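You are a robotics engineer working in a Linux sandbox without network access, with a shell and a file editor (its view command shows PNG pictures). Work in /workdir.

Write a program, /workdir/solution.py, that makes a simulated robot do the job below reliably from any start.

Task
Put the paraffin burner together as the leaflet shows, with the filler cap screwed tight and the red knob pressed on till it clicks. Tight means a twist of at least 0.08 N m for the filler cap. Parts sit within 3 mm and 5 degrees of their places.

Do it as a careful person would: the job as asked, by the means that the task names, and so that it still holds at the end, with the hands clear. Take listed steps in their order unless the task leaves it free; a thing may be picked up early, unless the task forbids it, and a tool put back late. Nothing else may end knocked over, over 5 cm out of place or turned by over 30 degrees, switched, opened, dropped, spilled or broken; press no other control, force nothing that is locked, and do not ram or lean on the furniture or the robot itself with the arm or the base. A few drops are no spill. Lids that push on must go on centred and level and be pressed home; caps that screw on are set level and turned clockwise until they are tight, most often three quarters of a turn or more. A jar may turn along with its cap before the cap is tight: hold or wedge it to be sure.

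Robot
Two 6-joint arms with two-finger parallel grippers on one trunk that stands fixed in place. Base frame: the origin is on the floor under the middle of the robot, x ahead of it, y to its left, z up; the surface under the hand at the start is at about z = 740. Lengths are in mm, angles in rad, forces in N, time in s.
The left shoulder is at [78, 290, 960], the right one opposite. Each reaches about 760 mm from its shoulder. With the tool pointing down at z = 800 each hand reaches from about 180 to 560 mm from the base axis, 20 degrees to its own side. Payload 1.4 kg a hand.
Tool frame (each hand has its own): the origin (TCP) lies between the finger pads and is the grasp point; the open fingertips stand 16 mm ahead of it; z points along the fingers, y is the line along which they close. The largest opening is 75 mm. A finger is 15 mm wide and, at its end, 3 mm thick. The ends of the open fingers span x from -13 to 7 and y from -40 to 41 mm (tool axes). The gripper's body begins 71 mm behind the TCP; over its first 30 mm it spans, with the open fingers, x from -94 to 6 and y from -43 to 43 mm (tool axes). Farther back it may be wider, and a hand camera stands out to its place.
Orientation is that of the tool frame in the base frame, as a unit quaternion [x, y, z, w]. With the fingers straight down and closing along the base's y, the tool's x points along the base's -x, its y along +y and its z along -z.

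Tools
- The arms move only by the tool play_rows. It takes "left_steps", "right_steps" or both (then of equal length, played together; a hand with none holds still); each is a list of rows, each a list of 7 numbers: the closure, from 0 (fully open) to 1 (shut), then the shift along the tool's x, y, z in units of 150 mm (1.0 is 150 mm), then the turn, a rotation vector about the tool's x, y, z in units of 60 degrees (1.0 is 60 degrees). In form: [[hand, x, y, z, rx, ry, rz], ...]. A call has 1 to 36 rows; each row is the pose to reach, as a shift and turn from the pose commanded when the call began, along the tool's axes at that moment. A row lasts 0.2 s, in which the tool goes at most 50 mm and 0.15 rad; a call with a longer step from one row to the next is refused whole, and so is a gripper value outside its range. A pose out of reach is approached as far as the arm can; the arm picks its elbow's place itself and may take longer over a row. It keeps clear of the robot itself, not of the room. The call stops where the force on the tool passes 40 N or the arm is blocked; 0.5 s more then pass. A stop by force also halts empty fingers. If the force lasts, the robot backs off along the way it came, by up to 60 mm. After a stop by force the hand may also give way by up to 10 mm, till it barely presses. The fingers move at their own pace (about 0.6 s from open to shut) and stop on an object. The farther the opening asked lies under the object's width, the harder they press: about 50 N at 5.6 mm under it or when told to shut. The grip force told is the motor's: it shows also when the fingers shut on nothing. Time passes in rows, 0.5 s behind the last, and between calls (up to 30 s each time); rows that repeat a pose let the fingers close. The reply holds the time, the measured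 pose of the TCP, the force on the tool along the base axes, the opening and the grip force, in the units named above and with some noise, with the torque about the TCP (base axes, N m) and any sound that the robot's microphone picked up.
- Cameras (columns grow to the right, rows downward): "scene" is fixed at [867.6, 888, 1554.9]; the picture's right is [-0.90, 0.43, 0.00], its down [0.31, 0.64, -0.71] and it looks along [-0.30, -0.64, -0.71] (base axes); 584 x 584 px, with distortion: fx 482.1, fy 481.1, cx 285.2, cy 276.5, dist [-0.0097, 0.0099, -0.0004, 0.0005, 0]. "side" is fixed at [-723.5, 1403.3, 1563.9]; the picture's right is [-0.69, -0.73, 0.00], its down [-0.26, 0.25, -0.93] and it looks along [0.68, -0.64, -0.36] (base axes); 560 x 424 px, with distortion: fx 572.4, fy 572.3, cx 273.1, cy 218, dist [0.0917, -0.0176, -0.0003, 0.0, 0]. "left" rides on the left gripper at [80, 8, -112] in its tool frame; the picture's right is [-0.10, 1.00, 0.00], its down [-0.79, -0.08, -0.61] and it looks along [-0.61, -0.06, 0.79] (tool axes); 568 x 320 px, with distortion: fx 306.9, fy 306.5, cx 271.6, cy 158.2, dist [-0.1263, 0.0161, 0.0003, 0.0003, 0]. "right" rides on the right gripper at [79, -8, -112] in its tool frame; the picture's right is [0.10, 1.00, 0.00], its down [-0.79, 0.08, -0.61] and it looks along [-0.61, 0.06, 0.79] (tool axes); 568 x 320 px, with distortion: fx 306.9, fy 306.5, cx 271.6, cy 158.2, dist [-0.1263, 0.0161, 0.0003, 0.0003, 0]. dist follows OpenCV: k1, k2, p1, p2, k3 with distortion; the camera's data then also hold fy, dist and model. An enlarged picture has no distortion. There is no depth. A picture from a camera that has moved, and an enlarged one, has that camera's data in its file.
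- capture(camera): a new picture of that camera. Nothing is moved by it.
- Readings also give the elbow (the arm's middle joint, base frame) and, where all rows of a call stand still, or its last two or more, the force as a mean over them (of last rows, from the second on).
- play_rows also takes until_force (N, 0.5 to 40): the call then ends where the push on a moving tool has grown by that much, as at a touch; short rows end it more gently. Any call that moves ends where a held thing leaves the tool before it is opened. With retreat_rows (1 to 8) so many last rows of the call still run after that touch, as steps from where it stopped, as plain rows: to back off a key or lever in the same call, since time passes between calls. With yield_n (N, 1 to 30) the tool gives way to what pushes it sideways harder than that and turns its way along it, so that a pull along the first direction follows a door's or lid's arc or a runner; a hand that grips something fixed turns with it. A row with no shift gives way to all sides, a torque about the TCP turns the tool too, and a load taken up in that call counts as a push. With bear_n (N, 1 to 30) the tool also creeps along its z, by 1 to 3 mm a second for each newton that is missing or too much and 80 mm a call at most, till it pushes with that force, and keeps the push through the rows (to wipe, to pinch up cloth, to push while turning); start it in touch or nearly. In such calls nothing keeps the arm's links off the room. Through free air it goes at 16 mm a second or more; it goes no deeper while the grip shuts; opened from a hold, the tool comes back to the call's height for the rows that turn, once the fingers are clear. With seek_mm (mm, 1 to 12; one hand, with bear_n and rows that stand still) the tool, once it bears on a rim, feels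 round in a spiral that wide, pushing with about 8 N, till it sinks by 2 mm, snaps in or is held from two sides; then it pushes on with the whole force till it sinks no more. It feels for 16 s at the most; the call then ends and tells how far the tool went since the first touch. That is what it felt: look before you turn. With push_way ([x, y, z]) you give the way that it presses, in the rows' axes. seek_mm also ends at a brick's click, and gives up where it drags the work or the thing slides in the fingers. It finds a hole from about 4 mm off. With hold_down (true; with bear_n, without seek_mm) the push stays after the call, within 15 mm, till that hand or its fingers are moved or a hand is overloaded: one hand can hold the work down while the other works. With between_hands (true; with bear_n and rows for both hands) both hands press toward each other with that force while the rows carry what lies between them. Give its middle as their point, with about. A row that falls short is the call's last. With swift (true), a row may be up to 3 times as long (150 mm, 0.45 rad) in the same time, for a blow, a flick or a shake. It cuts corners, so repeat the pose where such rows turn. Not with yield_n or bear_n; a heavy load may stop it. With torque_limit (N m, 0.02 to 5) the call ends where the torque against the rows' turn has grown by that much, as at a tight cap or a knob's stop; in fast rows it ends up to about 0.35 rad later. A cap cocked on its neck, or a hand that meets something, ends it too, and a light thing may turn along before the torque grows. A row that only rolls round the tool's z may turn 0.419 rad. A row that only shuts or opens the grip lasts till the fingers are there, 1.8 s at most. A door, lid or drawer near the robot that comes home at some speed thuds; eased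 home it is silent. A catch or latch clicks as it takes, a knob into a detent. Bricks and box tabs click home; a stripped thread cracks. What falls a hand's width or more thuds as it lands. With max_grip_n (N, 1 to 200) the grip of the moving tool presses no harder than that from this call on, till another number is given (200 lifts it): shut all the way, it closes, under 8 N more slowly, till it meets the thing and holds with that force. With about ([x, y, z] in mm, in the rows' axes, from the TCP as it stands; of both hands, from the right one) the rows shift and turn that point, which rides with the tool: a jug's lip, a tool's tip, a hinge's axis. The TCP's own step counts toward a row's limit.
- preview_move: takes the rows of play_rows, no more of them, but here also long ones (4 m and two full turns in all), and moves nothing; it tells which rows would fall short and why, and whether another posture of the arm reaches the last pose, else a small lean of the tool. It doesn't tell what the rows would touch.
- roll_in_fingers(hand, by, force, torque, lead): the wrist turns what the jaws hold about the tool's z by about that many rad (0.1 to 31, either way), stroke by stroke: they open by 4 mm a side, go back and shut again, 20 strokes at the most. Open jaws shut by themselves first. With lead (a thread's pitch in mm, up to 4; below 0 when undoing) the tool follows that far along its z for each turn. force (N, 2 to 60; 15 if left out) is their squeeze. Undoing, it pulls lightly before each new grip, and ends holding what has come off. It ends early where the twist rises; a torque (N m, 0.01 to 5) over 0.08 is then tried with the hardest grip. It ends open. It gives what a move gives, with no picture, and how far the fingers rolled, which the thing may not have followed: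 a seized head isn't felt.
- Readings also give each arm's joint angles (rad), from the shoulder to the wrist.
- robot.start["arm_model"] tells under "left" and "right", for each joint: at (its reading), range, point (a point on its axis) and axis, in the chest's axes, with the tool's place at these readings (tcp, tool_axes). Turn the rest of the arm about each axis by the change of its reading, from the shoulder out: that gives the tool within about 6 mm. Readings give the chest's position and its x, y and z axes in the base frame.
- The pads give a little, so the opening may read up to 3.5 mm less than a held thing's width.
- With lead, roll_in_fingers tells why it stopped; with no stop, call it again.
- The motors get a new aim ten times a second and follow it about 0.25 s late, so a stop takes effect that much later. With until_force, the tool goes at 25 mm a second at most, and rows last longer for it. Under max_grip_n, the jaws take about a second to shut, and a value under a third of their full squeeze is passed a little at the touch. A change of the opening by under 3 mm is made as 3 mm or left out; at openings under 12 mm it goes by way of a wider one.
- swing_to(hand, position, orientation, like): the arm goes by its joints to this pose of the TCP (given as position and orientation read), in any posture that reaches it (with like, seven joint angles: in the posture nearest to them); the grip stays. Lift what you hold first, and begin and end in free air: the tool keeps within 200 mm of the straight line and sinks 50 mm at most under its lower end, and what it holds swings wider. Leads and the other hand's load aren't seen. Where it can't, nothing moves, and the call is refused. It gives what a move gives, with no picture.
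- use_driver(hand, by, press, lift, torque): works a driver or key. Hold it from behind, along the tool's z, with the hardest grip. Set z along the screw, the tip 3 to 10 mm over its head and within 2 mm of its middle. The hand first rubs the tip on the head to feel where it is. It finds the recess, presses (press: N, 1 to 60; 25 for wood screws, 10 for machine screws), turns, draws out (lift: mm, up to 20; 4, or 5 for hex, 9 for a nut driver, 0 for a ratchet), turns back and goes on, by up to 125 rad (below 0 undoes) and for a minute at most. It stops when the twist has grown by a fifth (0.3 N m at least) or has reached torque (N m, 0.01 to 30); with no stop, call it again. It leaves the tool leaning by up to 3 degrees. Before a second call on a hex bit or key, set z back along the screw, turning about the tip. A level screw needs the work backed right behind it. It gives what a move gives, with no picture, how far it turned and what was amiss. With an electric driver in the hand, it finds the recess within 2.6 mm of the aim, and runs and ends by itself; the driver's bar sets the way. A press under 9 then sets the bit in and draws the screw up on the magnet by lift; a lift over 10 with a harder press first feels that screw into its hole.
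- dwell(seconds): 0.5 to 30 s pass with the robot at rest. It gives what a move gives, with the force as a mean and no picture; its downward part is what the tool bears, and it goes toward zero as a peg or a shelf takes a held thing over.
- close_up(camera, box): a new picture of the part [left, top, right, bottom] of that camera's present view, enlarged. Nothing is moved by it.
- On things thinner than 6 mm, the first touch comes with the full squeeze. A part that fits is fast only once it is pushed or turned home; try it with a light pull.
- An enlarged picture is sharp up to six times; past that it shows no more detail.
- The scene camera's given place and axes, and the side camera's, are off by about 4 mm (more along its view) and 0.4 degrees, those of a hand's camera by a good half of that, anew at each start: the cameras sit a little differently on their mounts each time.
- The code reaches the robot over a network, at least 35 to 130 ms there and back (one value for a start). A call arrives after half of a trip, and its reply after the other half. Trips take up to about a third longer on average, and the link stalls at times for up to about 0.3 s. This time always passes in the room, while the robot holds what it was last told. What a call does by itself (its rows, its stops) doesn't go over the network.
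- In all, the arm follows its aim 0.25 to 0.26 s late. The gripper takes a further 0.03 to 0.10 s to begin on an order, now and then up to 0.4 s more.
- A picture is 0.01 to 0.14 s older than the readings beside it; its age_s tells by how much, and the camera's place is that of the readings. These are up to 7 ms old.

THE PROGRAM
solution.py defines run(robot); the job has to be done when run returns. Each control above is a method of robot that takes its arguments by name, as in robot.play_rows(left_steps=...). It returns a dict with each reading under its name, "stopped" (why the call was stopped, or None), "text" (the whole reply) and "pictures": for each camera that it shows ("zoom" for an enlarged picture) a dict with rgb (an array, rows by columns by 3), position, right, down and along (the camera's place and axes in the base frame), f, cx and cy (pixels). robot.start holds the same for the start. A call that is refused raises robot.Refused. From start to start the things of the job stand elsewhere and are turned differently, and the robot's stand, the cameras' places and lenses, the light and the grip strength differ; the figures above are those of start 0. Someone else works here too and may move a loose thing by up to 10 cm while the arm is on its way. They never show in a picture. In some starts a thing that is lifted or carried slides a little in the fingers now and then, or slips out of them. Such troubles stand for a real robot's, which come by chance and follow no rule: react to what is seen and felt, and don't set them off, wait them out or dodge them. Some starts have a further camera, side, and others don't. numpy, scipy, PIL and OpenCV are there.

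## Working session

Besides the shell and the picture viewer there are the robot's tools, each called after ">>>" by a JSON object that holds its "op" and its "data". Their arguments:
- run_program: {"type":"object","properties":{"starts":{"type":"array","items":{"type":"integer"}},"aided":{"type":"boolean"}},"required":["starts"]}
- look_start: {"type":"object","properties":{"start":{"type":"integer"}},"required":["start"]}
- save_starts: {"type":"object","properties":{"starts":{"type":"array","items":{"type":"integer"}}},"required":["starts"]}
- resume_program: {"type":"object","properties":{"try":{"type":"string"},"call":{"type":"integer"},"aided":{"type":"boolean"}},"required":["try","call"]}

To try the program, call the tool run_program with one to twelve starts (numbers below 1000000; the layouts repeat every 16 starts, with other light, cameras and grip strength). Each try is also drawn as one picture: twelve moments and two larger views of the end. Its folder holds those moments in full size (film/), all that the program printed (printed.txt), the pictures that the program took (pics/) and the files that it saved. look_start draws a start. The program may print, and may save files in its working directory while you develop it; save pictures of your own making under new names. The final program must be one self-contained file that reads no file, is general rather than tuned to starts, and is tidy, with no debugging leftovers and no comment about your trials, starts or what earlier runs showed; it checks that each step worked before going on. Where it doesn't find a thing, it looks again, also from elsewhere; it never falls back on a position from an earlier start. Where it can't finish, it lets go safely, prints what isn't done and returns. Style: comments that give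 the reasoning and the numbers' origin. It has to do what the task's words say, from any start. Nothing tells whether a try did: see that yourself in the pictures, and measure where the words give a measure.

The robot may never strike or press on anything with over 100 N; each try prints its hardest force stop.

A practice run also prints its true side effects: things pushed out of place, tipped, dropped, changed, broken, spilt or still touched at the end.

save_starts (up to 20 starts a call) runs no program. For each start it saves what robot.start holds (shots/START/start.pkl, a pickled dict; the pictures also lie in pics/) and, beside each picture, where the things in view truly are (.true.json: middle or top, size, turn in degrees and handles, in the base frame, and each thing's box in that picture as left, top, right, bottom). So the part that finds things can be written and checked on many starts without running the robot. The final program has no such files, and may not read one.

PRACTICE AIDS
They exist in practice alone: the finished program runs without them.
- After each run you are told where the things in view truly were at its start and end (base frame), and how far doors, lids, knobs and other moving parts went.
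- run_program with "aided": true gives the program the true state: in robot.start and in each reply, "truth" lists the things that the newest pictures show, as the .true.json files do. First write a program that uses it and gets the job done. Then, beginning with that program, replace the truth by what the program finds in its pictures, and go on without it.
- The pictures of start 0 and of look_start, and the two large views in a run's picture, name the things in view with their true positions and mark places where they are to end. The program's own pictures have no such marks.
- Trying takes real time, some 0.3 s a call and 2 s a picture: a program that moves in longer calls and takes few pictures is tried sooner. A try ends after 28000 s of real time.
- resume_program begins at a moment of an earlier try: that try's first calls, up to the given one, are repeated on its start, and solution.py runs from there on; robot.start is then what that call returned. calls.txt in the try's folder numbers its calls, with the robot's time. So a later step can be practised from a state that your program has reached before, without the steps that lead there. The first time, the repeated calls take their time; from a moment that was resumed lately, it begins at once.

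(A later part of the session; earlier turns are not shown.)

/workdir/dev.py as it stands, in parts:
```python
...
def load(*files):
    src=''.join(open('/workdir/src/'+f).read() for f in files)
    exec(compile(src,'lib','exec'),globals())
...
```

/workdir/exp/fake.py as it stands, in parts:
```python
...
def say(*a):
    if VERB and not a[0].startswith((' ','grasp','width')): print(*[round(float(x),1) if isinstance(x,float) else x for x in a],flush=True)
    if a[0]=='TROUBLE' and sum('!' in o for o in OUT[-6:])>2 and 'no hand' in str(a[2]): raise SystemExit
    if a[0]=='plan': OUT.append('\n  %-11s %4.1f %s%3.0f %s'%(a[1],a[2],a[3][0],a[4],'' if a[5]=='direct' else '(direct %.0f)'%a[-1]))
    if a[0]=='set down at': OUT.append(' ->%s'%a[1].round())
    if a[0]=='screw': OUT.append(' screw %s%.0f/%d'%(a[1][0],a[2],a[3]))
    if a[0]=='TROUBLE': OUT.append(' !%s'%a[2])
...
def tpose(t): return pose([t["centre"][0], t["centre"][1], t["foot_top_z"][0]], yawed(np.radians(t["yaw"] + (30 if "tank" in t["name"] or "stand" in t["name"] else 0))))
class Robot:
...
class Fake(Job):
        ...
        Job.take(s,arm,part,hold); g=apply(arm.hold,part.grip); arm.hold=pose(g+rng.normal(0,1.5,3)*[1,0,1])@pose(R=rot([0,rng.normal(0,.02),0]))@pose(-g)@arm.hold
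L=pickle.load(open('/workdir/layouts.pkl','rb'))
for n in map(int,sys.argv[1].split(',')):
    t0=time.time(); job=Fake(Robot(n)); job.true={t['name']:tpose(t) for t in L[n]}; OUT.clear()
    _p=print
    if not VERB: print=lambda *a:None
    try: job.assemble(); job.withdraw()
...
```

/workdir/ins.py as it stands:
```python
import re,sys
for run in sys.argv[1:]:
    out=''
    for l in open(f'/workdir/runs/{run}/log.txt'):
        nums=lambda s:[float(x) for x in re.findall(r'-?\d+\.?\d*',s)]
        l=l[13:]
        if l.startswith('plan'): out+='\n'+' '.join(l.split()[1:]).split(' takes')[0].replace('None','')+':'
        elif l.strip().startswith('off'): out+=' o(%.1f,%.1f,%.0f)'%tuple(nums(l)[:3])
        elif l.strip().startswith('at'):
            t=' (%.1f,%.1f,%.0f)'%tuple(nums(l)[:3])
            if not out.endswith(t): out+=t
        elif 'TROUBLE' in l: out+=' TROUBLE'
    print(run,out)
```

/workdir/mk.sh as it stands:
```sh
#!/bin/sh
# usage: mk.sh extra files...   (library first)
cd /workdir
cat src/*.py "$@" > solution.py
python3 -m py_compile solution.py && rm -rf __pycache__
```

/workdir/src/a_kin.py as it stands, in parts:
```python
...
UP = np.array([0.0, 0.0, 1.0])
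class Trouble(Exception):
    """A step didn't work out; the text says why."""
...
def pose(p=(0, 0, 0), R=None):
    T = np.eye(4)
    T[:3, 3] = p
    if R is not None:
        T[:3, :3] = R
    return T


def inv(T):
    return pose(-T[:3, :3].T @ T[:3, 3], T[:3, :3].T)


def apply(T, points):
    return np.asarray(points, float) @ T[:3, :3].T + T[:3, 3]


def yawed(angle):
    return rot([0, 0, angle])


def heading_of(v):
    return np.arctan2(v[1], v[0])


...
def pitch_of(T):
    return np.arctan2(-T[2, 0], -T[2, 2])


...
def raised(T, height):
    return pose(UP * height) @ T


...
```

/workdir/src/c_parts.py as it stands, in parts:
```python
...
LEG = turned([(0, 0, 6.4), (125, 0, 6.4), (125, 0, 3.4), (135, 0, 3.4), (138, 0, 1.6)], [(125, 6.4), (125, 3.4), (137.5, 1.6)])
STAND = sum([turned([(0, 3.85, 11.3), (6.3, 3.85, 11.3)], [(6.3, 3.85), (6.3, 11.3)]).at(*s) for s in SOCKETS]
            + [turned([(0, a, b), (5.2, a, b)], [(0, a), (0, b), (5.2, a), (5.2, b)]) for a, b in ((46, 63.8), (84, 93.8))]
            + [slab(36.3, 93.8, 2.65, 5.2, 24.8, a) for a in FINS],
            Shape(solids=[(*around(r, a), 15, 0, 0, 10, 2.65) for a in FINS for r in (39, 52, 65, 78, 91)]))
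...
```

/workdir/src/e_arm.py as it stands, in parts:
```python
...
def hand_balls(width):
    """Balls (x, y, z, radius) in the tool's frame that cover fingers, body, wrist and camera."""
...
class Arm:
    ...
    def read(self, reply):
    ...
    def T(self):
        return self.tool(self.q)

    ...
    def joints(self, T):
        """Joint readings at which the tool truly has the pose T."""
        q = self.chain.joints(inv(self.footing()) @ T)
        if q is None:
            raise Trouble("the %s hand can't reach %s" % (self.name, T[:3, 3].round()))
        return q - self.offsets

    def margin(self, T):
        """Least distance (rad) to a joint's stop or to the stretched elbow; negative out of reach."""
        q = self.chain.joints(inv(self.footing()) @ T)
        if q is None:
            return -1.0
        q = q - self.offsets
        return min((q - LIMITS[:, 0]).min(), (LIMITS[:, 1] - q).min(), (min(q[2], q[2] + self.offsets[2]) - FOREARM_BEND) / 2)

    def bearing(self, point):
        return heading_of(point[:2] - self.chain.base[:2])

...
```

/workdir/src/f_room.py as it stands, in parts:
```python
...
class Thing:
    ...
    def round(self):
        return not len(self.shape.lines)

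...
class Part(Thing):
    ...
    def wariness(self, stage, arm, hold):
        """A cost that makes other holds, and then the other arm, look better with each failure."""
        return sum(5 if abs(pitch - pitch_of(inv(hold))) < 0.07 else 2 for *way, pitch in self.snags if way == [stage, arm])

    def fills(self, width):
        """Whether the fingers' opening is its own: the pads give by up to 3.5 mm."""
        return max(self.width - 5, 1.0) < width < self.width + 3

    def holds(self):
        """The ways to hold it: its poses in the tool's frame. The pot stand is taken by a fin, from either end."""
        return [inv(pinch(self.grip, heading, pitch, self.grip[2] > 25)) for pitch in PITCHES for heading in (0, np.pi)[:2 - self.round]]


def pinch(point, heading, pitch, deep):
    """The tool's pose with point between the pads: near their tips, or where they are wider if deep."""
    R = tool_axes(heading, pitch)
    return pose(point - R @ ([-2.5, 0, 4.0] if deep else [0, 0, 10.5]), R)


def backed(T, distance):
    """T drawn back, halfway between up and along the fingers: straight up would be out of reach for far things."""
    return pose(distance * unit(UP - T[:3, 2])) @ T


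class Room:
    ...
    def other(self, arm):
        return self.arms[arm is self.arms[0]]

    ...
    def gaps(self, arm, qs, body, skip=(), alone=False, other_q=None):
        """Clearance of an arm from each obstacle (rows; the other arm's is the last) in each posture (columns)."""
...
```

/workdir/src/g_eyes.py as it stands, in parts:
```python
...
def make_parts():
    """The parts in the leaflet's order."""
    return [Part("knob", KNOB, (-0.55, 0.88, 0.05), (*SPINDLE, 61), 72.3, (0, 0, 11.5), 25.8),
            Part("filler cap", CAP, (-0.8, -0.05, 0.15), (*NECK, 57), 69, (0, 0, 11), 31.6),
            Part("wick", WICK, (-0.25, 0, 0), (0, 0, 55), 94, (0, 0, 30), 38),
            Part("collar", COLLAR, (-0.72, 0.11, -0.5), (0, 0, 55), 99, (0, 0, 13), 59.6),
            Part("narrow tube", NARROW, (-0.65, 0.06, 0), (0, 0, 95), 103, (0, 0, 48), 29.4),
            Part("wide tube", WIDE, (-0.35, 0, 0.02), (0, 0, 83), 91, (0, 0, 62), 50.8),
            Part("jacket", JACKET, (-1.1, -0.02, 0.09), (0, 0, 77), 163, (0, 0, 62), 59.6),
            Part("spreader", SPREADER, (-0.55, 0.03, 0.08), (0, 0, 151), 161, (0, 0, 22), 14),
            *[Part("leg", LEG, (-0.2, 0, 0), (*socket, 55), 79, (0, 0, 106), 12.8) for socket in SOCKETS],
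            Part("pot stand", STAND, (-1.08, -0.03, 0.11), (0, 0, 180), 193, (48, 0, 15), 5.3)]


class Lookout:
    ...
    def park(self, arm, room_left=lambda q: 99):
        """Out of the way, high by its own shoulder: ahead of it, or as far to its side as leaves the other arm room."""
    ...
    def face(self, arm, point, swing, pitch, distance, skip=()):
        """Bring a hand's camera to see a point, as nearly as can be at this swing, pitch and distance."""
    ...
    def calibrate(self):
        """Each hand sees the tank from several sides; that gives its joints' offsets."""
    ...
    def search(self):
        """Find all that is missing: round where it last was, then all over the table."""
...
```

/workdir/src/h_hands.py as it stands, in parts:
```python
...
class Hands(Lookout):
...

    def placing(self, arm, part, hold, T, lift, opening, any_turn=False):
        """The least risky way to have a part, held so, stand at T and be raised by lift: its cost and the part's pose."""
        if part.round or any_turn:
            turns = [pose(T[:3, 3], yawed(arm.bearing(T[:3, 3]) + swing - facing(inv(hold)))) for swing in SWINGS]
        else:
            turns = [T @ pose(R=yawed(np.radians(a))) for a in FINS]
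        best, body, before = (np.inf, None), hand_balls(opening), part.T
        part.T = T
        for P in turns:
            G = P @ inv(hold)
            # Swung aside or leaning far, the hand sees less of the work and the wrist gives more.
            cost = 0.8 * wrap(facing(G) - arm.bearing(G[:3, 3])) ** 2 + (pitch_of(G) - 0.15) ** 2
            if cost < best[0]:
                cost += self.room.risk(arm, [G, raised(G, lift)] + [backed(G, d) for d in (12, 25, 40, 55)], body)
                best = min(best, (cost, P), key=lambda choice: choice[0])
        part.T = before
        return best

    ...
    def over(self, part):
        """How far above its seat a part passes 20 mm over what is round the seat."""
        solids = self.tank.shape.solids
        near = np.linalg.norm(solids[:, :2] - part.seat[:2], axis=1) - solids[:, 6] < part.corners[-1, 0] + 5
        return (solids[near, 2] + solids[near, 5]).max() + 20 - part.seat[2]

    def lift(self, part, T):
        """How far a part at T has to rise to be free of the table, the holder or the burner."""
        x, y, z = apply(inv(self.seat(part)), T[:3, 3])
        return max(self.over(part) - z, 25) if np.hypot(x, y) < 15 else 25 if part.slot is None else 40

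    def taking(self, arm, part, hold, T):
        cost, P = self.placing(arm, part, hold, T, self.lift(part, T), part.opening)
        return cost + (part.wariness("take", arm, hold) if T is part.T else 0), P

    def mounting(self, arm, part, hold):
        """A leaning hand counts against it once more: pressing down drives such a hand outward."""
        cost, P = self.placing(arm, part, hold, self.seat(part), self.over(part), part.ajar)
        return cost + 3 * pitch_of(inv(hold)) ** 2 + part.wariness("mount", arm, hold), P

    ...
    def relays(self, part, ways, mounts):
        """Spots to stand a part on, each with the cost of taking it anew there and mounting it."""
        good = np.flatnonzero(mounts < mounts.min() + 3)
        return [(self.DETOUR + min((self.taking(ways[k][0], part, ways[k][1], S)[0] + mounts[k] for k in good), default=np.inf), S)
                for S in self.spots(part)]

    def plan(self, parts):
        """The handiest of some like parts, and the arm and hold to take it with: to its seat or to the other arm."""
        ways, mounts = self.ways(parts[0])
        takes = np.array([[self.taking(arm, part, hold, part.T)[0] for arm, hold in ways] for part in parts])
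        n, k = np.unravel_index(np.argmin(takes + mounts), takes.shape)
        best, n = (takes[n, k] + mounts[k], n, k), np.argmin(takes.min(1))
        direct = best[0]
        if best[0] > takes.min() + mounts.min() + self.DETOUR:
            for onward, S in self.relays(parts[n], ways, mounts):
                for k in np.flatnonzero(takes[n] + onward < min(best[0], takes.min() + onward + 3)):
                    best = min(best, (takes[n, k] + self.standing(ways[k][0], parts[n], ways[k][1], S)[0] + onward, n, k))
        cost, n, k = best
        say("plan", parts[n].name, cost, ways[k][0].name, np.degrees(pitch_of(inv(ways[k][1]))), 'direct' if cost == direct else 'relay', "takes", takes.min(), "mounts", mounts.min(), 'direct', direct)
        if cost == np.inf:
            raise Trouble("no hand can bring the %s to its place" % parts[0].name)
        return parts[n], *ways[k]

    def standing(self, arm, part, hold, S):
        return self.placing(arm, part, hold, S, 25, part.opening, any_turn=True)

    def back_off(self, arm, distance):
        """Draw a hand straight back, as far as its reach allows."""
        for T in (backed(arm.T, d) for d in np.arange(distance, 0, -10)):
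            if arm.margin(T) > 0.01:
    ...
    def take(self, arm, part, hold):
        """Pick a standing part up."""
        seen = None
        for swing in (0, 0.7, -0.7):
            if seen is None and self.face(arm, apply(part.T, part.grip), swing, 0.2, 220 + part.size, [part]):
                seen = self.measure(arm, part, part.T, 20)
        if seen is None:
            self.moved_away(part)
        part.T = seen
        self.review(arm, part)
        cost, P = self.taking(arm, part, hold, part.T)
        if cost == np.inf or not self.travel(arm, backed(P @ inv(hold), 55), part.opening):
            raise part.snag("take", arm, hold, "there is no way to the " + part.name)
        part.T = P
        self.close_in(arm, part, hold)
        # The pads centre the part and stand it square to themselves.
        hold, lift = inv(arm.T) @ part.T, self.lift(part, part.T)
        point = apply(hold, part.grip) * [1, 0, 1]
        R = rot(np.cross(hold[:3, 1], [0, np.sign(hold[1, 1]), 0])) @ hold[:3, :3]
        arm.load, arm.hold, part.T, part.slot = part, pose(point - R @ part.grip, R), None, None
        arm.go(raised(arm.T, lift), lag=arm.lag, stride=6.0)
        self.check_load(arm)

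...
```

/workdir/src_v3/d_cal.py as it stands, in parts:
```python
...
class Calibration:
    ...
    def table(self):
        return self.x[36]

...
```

```bash
cd /workdir; python3 - <<'E'
def sub(path, old, new):
    s=open(path).read(); assert old in s, (path, old[:60]); open(path,'w').write(s.replace(old,new,1))
sub('src/h_hands.py','''        best, body, before = (np.inf, None), hand_balls(opening), part.T
        part.T = T
''','''        best, body = (np.inf, None), hand_balls(opening)
''')
sub('src/h_hands.py','''for d in (12, 25, 40, 55)], body)
                best = min(best, (cost, P), key=lambda choice: choice[0])
        part.T = before
''','''for d in (12, 25, 40, 55)], body, skip)
                best = min(best, (cost, P), key=lambda choice: choice[0])
''')
sub('src/h_hands.py','lift, opening, any_turn=False):','lift, opening, skip, any_turn=False):')
sub('src/h_hands.py','''        cost, P = self.placing(arm, part, hold, T, self.lift(part, T), part.opening)
        return cost + (part.wariness("take", arm, hold) if T is part.T else 0), P
''','''        part.T, now = T, part.T
        cost, P = self.placing(arm, part, hold, T, self.lift(part, T), part.opening, [])
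        part.T = now
        return cost + (part.wariness("take", arm, hold) if T is now else 0), P
''')
sub('src/h_hands.py','self.over(part), part.ajar)','self.over(part), part.ajar, [part])')
sub('src/h_hands.py','25, part.opening, any_turn=True)','25, part.opening, [part], any_turn=True)')
sub('src/g_eyes.py','161, (0, 0, 22), 14)','161, (0, 0, 23.5), 14)')
sub('exp/fake.py',"for t in L[n]}; OUT.clear()","""for t in L[n]}; OUT.clear()
    lg=[np.array(t['centre']) for t in L[n] if 'leg' in t['name'] and 'hold' not in t['name']]
    if 'leg holder' not in job.true and lg: job.true['leg holder']=pose([*np.mean(lg,0)[:2],740],yawed(heading_of(lg[-1]-lg[0])))""")
import pickle
L=pickle.load(open('/workdir/layouts.pkl','rb'))
for n in (5,9,11,13,15):
    print(n,[(t['name'].split()[-1][:4],int(t['centre'][0]),int(t['centre'][1])) for t in L[n]])
E
cat > /tmp/d.py <<'E'
import sys; sys.argv=['x','','v']
exec(open('/workdir/exp/fake.py').read().split("for n in map(int")[0])
def mk(n):
    job=Fake(Robot(n)); job.true={t['name']:tpose(t) for t in L[n]}; job.calibrate(); job.search(); return job
for n,name in ((5,'jacket'),(9,'collar')):
    job=mk(n); part=[p for p in job.parts if p.name==name][0]; names=['fence','floor','trunk']+[t.name for t in job.room.things if t.T is not None]+['own']
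    for arm in job.arms:
        for hold in part.holds()[4:]:
            G=pose(part.T[:3,3],yawed(arm.bearing(part.T[:3,3])))@inv(hold)
            ps=[G,raised(G,25),backed(G,55)]; m=[arm.margin(T) for T in ps]
            if min(m)>0: g=job.room.gaps(arm,[arm.joints(T) for T in ps],hand_balls(part.opening),alone=True).min(1); print(n,arm.name,round(np.degrees(pitch_of(G))),np.array(m)*100,[(a,round(x)) for a,x in zip(names,g) if x<20])
            elif arm.name=='right': print(n,arm.name,round(np.degrees(pitch_of(G))),np.array(m)*100)
job=mk(3); part=job.parts[7]
for arm in job.arms:
    t=time.time(); print(arm.name,job.face(arm,apply(part.T,part.grip),0,.2,250,[part]),time.time()-t)
E
OMP_NUM_THREADS=1 python3 /tmp/d.py
```

```text
5 [('tank', 574, 258), ('wick', 628, 13), ('coll', 692, -194), ('tube', 569, 106), ('tube', 366, 188), ('jack', 775, -47), ('spre', 335, -56), ('leg', 523, -213), ('leg', 513, -262), ('leg', 502, -310), ('stan', 494, 598), ('cap', 399, 395), ('knob', 450, 41), ('hold', 513, -262)]
9 [('tank', 568, 281), ('wick', 331, 119), ('coll', 763, -175), ('tube', 459, 139), ('tube', 517, 474), ('jack', 688, -79), ('spre', 534, 128), ('leg', 455, -96), ('leg', 470, -144), ('leg', 485, -192), ('stan', 404, 695), ('cap', 420, 335), ('knob', 412, 209), ('hold', 470, -144)]
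11 [('tank', 525, 197), ('wick', 603, -13), ('coll', 248, 289), ('tube', 527, -229), ('tube', 644, 530), ('jack', 554, -157), ('spre', 363, -83), ('leg', 457, -49), ('leg', 456, -99), ('leg', 455, -149), ('stan', 367, 573), ('cap', 533, 356), ('knob', 354, 260)]
13 [('tank', 534, 136), ('wick', 581, -83), ('coll', 385, -38), ('tube', 363, -340), ('tube', 358, 197), ('jack', 253, -167), ('spre', 644, -294), ('leg', 467, -155), ('leg', 473, -205), ('leg', 479, -254), ('stan', 631, 411), ('cap', 346, 275), ('knob', 462, 395), ('hold', 473, -205)]
15 [('tank', 539, 186), ('wick', 516, 15), ('coll', 303, -224), ('tube', 691, -217), ('tube', 520, 413), ('jack', 710, -22), ('spre', 347, -143), ('leg', 523, -175), ('leg', 515, -224), ('leg', 507, -274), ('stan', 390, 601), ('cap', 406, 388), ('knob', 291, 277), ('hold', 515, -224)]
5 right 20 [-100. -100. -100.]
5 right 28 [-100. -100. -100.]
5 right 36 [-100. -100. -100.]
5 right 44 [-100. -100. -100.]
5 right 52 [-100. -100. -100.]
5 right 60 [-100. -100. -100.]
5 right 68 [-100.  -100.    27.4]
9 right 20 [-100. -100. -100.]
9 right 28 [-100. -100. -100.]
9 right 36 [-100. -100. -100.]
9 right 44 [-100. -100. -100.]
9 right 52 [-100.  -100.    24.9]
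9 right 60 [24.6 25.8 42. ] [('floor', -16), ('collar', 8), ('jacket', 13), ('leg', 6)]
9 right 68 [35.9 37.5 52. ] [('floor', -38), ('collar', 8), ('jacket', 13), ('leg', -12)]
left True 0.13164949417114258
right True 0.6022467613220215
```

```bash
cd /workdir; python3 - <<'E'
def sub(path, old, new):
    s=open(path).read(); assert old in s, (path, old[:60]); open(path,'w').write(s.replace(old,new,1))
sub('src/f_room.py','''        """Whether the fingers' opening is its own: the pads give by up to 3.5 mm."""
        return max(self.width - 5, 1.0) < width < self.width + 3
''','''        """Whether the fingers' opening is its own: the pads give by up to 3.5 mm, and the collar is a quarter thinner on top."""
        return max(0.7 * self.width - 3, 1.0) < width < self.width + 3
''')
sub('src/f_room.py','''for heading in (0, np.pi)[:2 - self.round]]
''','''for heading in (0, np.pi)[:2 - self.round]]

    def far_holds(self):
        """For the very end of the reach: fingertips on its top edge, so that the camera under the hand clears the table."""
        point = self.grip if self.shape in (LEG, STAND) else (self.height - 4) * UP
        return [inv(pinch(point, 0, pitch, False)) for pitch in np.radians(np.arange(46, 80, 2))]
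''')
s=open('src/h_hands.py').read()
a=s.index('    def plan('); b=s.index('    def standing(')
s=s[:a]+'''    def plan(self, parts):
        """The handiest of some like parts, and the arm and hold to take it with: to its seat or to the other arm."""
        ways, mounts = self.ways(parts[0])
        takes = np.array([[self.taking(arm, part, hold, part.T)[0] for arm, hold in ways] for part in parts])
        n, k = np.unravel_index(np.argmin(takes + mounts), takes.shape)
        cost, part, way = takes[n, k] + mounts[k], parts[n], ways[k]
        direct = cost
        if cost > min(takes.min() + mounts.min() + self.DETOUR, 30):
            nearest = parts[np.argmin(takes.min(1))]
            firsts = list(zip(takes[parts.index(nearest)], ways))
            firsts += [(self.taking(arm, nearest, hold, nearest.T)[0] + self.DETOUR, (arm, hold))
                       for arm in self.arms for hold in nearest.far_holds()]
            for onward, S in self.relays(nearest, ways, mounts):
                for first, (arm, hold) in sorted(firsts, key=lambda each: each[0])[:6]:
                    total = first + onward + (self.standing(arm, nearest, hold, S)[0] if first + onward < cost else 0)
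                    if total < cost:
                        cost, part, way = total, nearest, (arm, hold)
        say("plan", part.name, cost, way[0].name, np.degrees(pitch_of(inv(way[1]))), 'direct' if cost == direct else 'relay', "takes", takes.min(), "mounts", mounts.min(), 'direct', direct)
        if cost == np.inf:
            raise Trouble("no hand can bring the %s to its place" % part.name)
        return part, *way

'''+s[b:]
open('src/h_hands.py','w').write(s)
sub('src/h_hands.py','''        seen = None
        for swing in (0, 0.7, -0.7):
            if seen is None and self.face(arm, apply(part.T, part.grip), swing, 0.2, 220 + part.size, [part]):
''','''        seen = None
        self.park(self.room.other(arm))
        for swing in (0, 0.7, -0.7):
            if seen is None and self.face(arm, apply(part.T, part.grip), swing, 0.2, 220 + part.size, [part]):
''')
E
export OMP_NUM_THREADS=1 OPENBLAS_NUM_THREADS=1; (timeout 560 python3 exp/fake.py 0,5,9,10,14 > v/f0.txt 2>&1 &  timeout 560 python3 exp/fake.py 3,11,13,15,1 > v/f1.txt 2>&1; wait); cat v/f0.txt v/f1.txt | sed 's/there is no way to/NW/g' | cut -c1-700
```

```text
== layout 0 done cpu 41 s, robot 1172 s  |knob 3.6 l 0 |filler cap 5.3 l 10 screw l0/25 |wick 2.3 l 20 |collar 5.7 l 20 |narrow tube 6.1 l 52 |wide tube 1.4 l 20 |jacket 10.9 r 68 |spreader 8.9 l 28 |leg 2.5 l 36 |leg 4.4 l 52 |leg 5.8 l 60 |pot stand 7.3 l 20
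== layout 5 done cpu 47 s, robot 1349 s  |knob 4.7 l 20 |filler cap 7.3 l 28 screw l28/9 |wick 4.3 l 44 |collar 20.2 r 44 (direct inf) ->[380. 40.] |collar 5.7 l 20 |narrow tube 1.3 l 20 |wide tube 1.9 l 28 |jacket 26.5 r 74 (direct inf) ->[410. 190.] |jacket 3.2 l 28 |spreader 8.9 l 28 |leg 6.2 l 60 |leg 7.3 r 68 |leg 9.0 r 10 (direct inf) ->[350. 10.] |leg 1.0 l 10 |pot stand 8.7 l 28
== layout 9 done cpu 40 s, robot 1228 s  |knob 4.8 l 20 |filler cap 5.4 l 10 screw l0/25 |wick 2.3 l 20 |collar 26.8 r 56 (direct inf) ->[380. 220.] |collar 5.7 l 20 |narrow tube 1.2 l 20 |wide tube 2.0 l 28 |jacket 12.1 l 68 |spreader 8.1 l 20 |leg 2.7 l 36 |leg 2.5 l 36 |leg 4.3 l 52 |pot stand 6.7 l 20
== layout 10 done cpu 47 s, robot 1230 s  |knob 5.3 l 10 |filler cap 5.6 l 10 screw l0/25 |wick 1.9 l 10 |collar 4.7 l 0 |narrow tube 1.0 l 10 |wide tube 1.5 l 20 |jacket 12.4 r 44 (direct inf) ->[350. 100.] |jacket 2.7 l 20 |spreader 19.4 r 28 (direct inf) ->[350. 100.] |spreader 7.0 l 10 |leg 2.5 l 28 |leg 3.3 l 44 |leg 4.5 l 52 |pot stand 5.8 l 10
== layout 14 done cpu 52 s, robot 1258 s  |knob 5.7 l 20 |filler cap 4.6 l 0 screw l0/25 |wick 2.2 l 20 |collar 4.9 l 10 |narrow tube 0.9 l 10 |wide tube 1.4 l 20 |jacket 12.9 r 60 (direct inf) ->[380. 70.] |jacket 2.6 l 20 |spreader 11.0 l 44 |leg 3.3 l 44 |leg 4.4 l 52 |leg 5.8 l 60 |pot stand 8.7 l 28
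== layout 3 done cpu 31 s, robot 1178 s  |knob 5.2 l 0 |filler cap 6.2 l-12 screw l0/25 |wick 2.4 l 20 |collar 6.1 l-12 |narrow tube 6.8 l 60 |wide tube 1.2 l 10 |jacket 2.3 l 10 |spreader 6.0 l 0 |leg 1.3 l 20 |leg 1.8 l 28 |leg 2.6 l 36 |pot stand 6.0 l 0
== layout 11 done cpu 32 s, robot 1137 s  |knob 3.5 l 0 |filler cap 6.6 l 20 screw l28/15 |wick 4.4 l 36 |collar 6.7 l 10 |narrow tube 6.5 r 60 |wide tube 3.7 l 44 |jacket 8.4 r 60 |spreader 7.9 l 20 |leg 1.9 l 28 |leg 1.8 l 28 |leg 2.4 l 36 |pot stand 7.2 l 20
== layout 13 done cpu 38 s, robot 1152 s  |knob 4.8 l 20 |filler cap 5.6 l 0 screw l0/25 |wick 4.5 l 44 |collar 5.4 l 10 |narrow tube 4.9 r 52 !NW bring the narrow tube to its place |wide tube 1.9 l 28 |jacket 3.3 l 28 |spreader 12.2 r 52 |leg 2.9 l 36 |leg 2.5 r 36 |leg 4.3 l 52 |pot stand 9.2 l 28
== layout 15 done cpu 35 s, robot 1167 s  |knob 4.4 l 0 |filler cap 5.5 l 10 screw l10/23 |wick 2.3 l 20 |collar 6.4 l 28 |narrow tube 7.9 r 60 |wide tube 1.8 l 20 |jacket 7.9 r 60 |spreader 7.8 l 20 |leg 4.8 l 52 |leg 4.5 r 52 |leg 4.4 r 52 |pot stand 8.3 l 28 ->[410. 430.] |pot stand 8.1 l 28
== layout 1 done cpu 48 s, robot 1276 s  |knob 5.5 l 28 |filler cap 5.1 l 0 screw l0/25 |wick 3.4 l 36 |collar 4.3 l 0 |narrow tube 2.4 l 36 |wide tube 2.0 l 28 |jacket 6.3 r 52 |spreader 13.8 r 52 ->[350. 70.] |spreader 6.4 l 10 |leg 8.7 r 10 (direct 9) ->[320. -20.] |leg 0.9 l 10 |leg 2.6 r 36 |leg 3.5 r 44 |pot stand 8.8 l 28
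```

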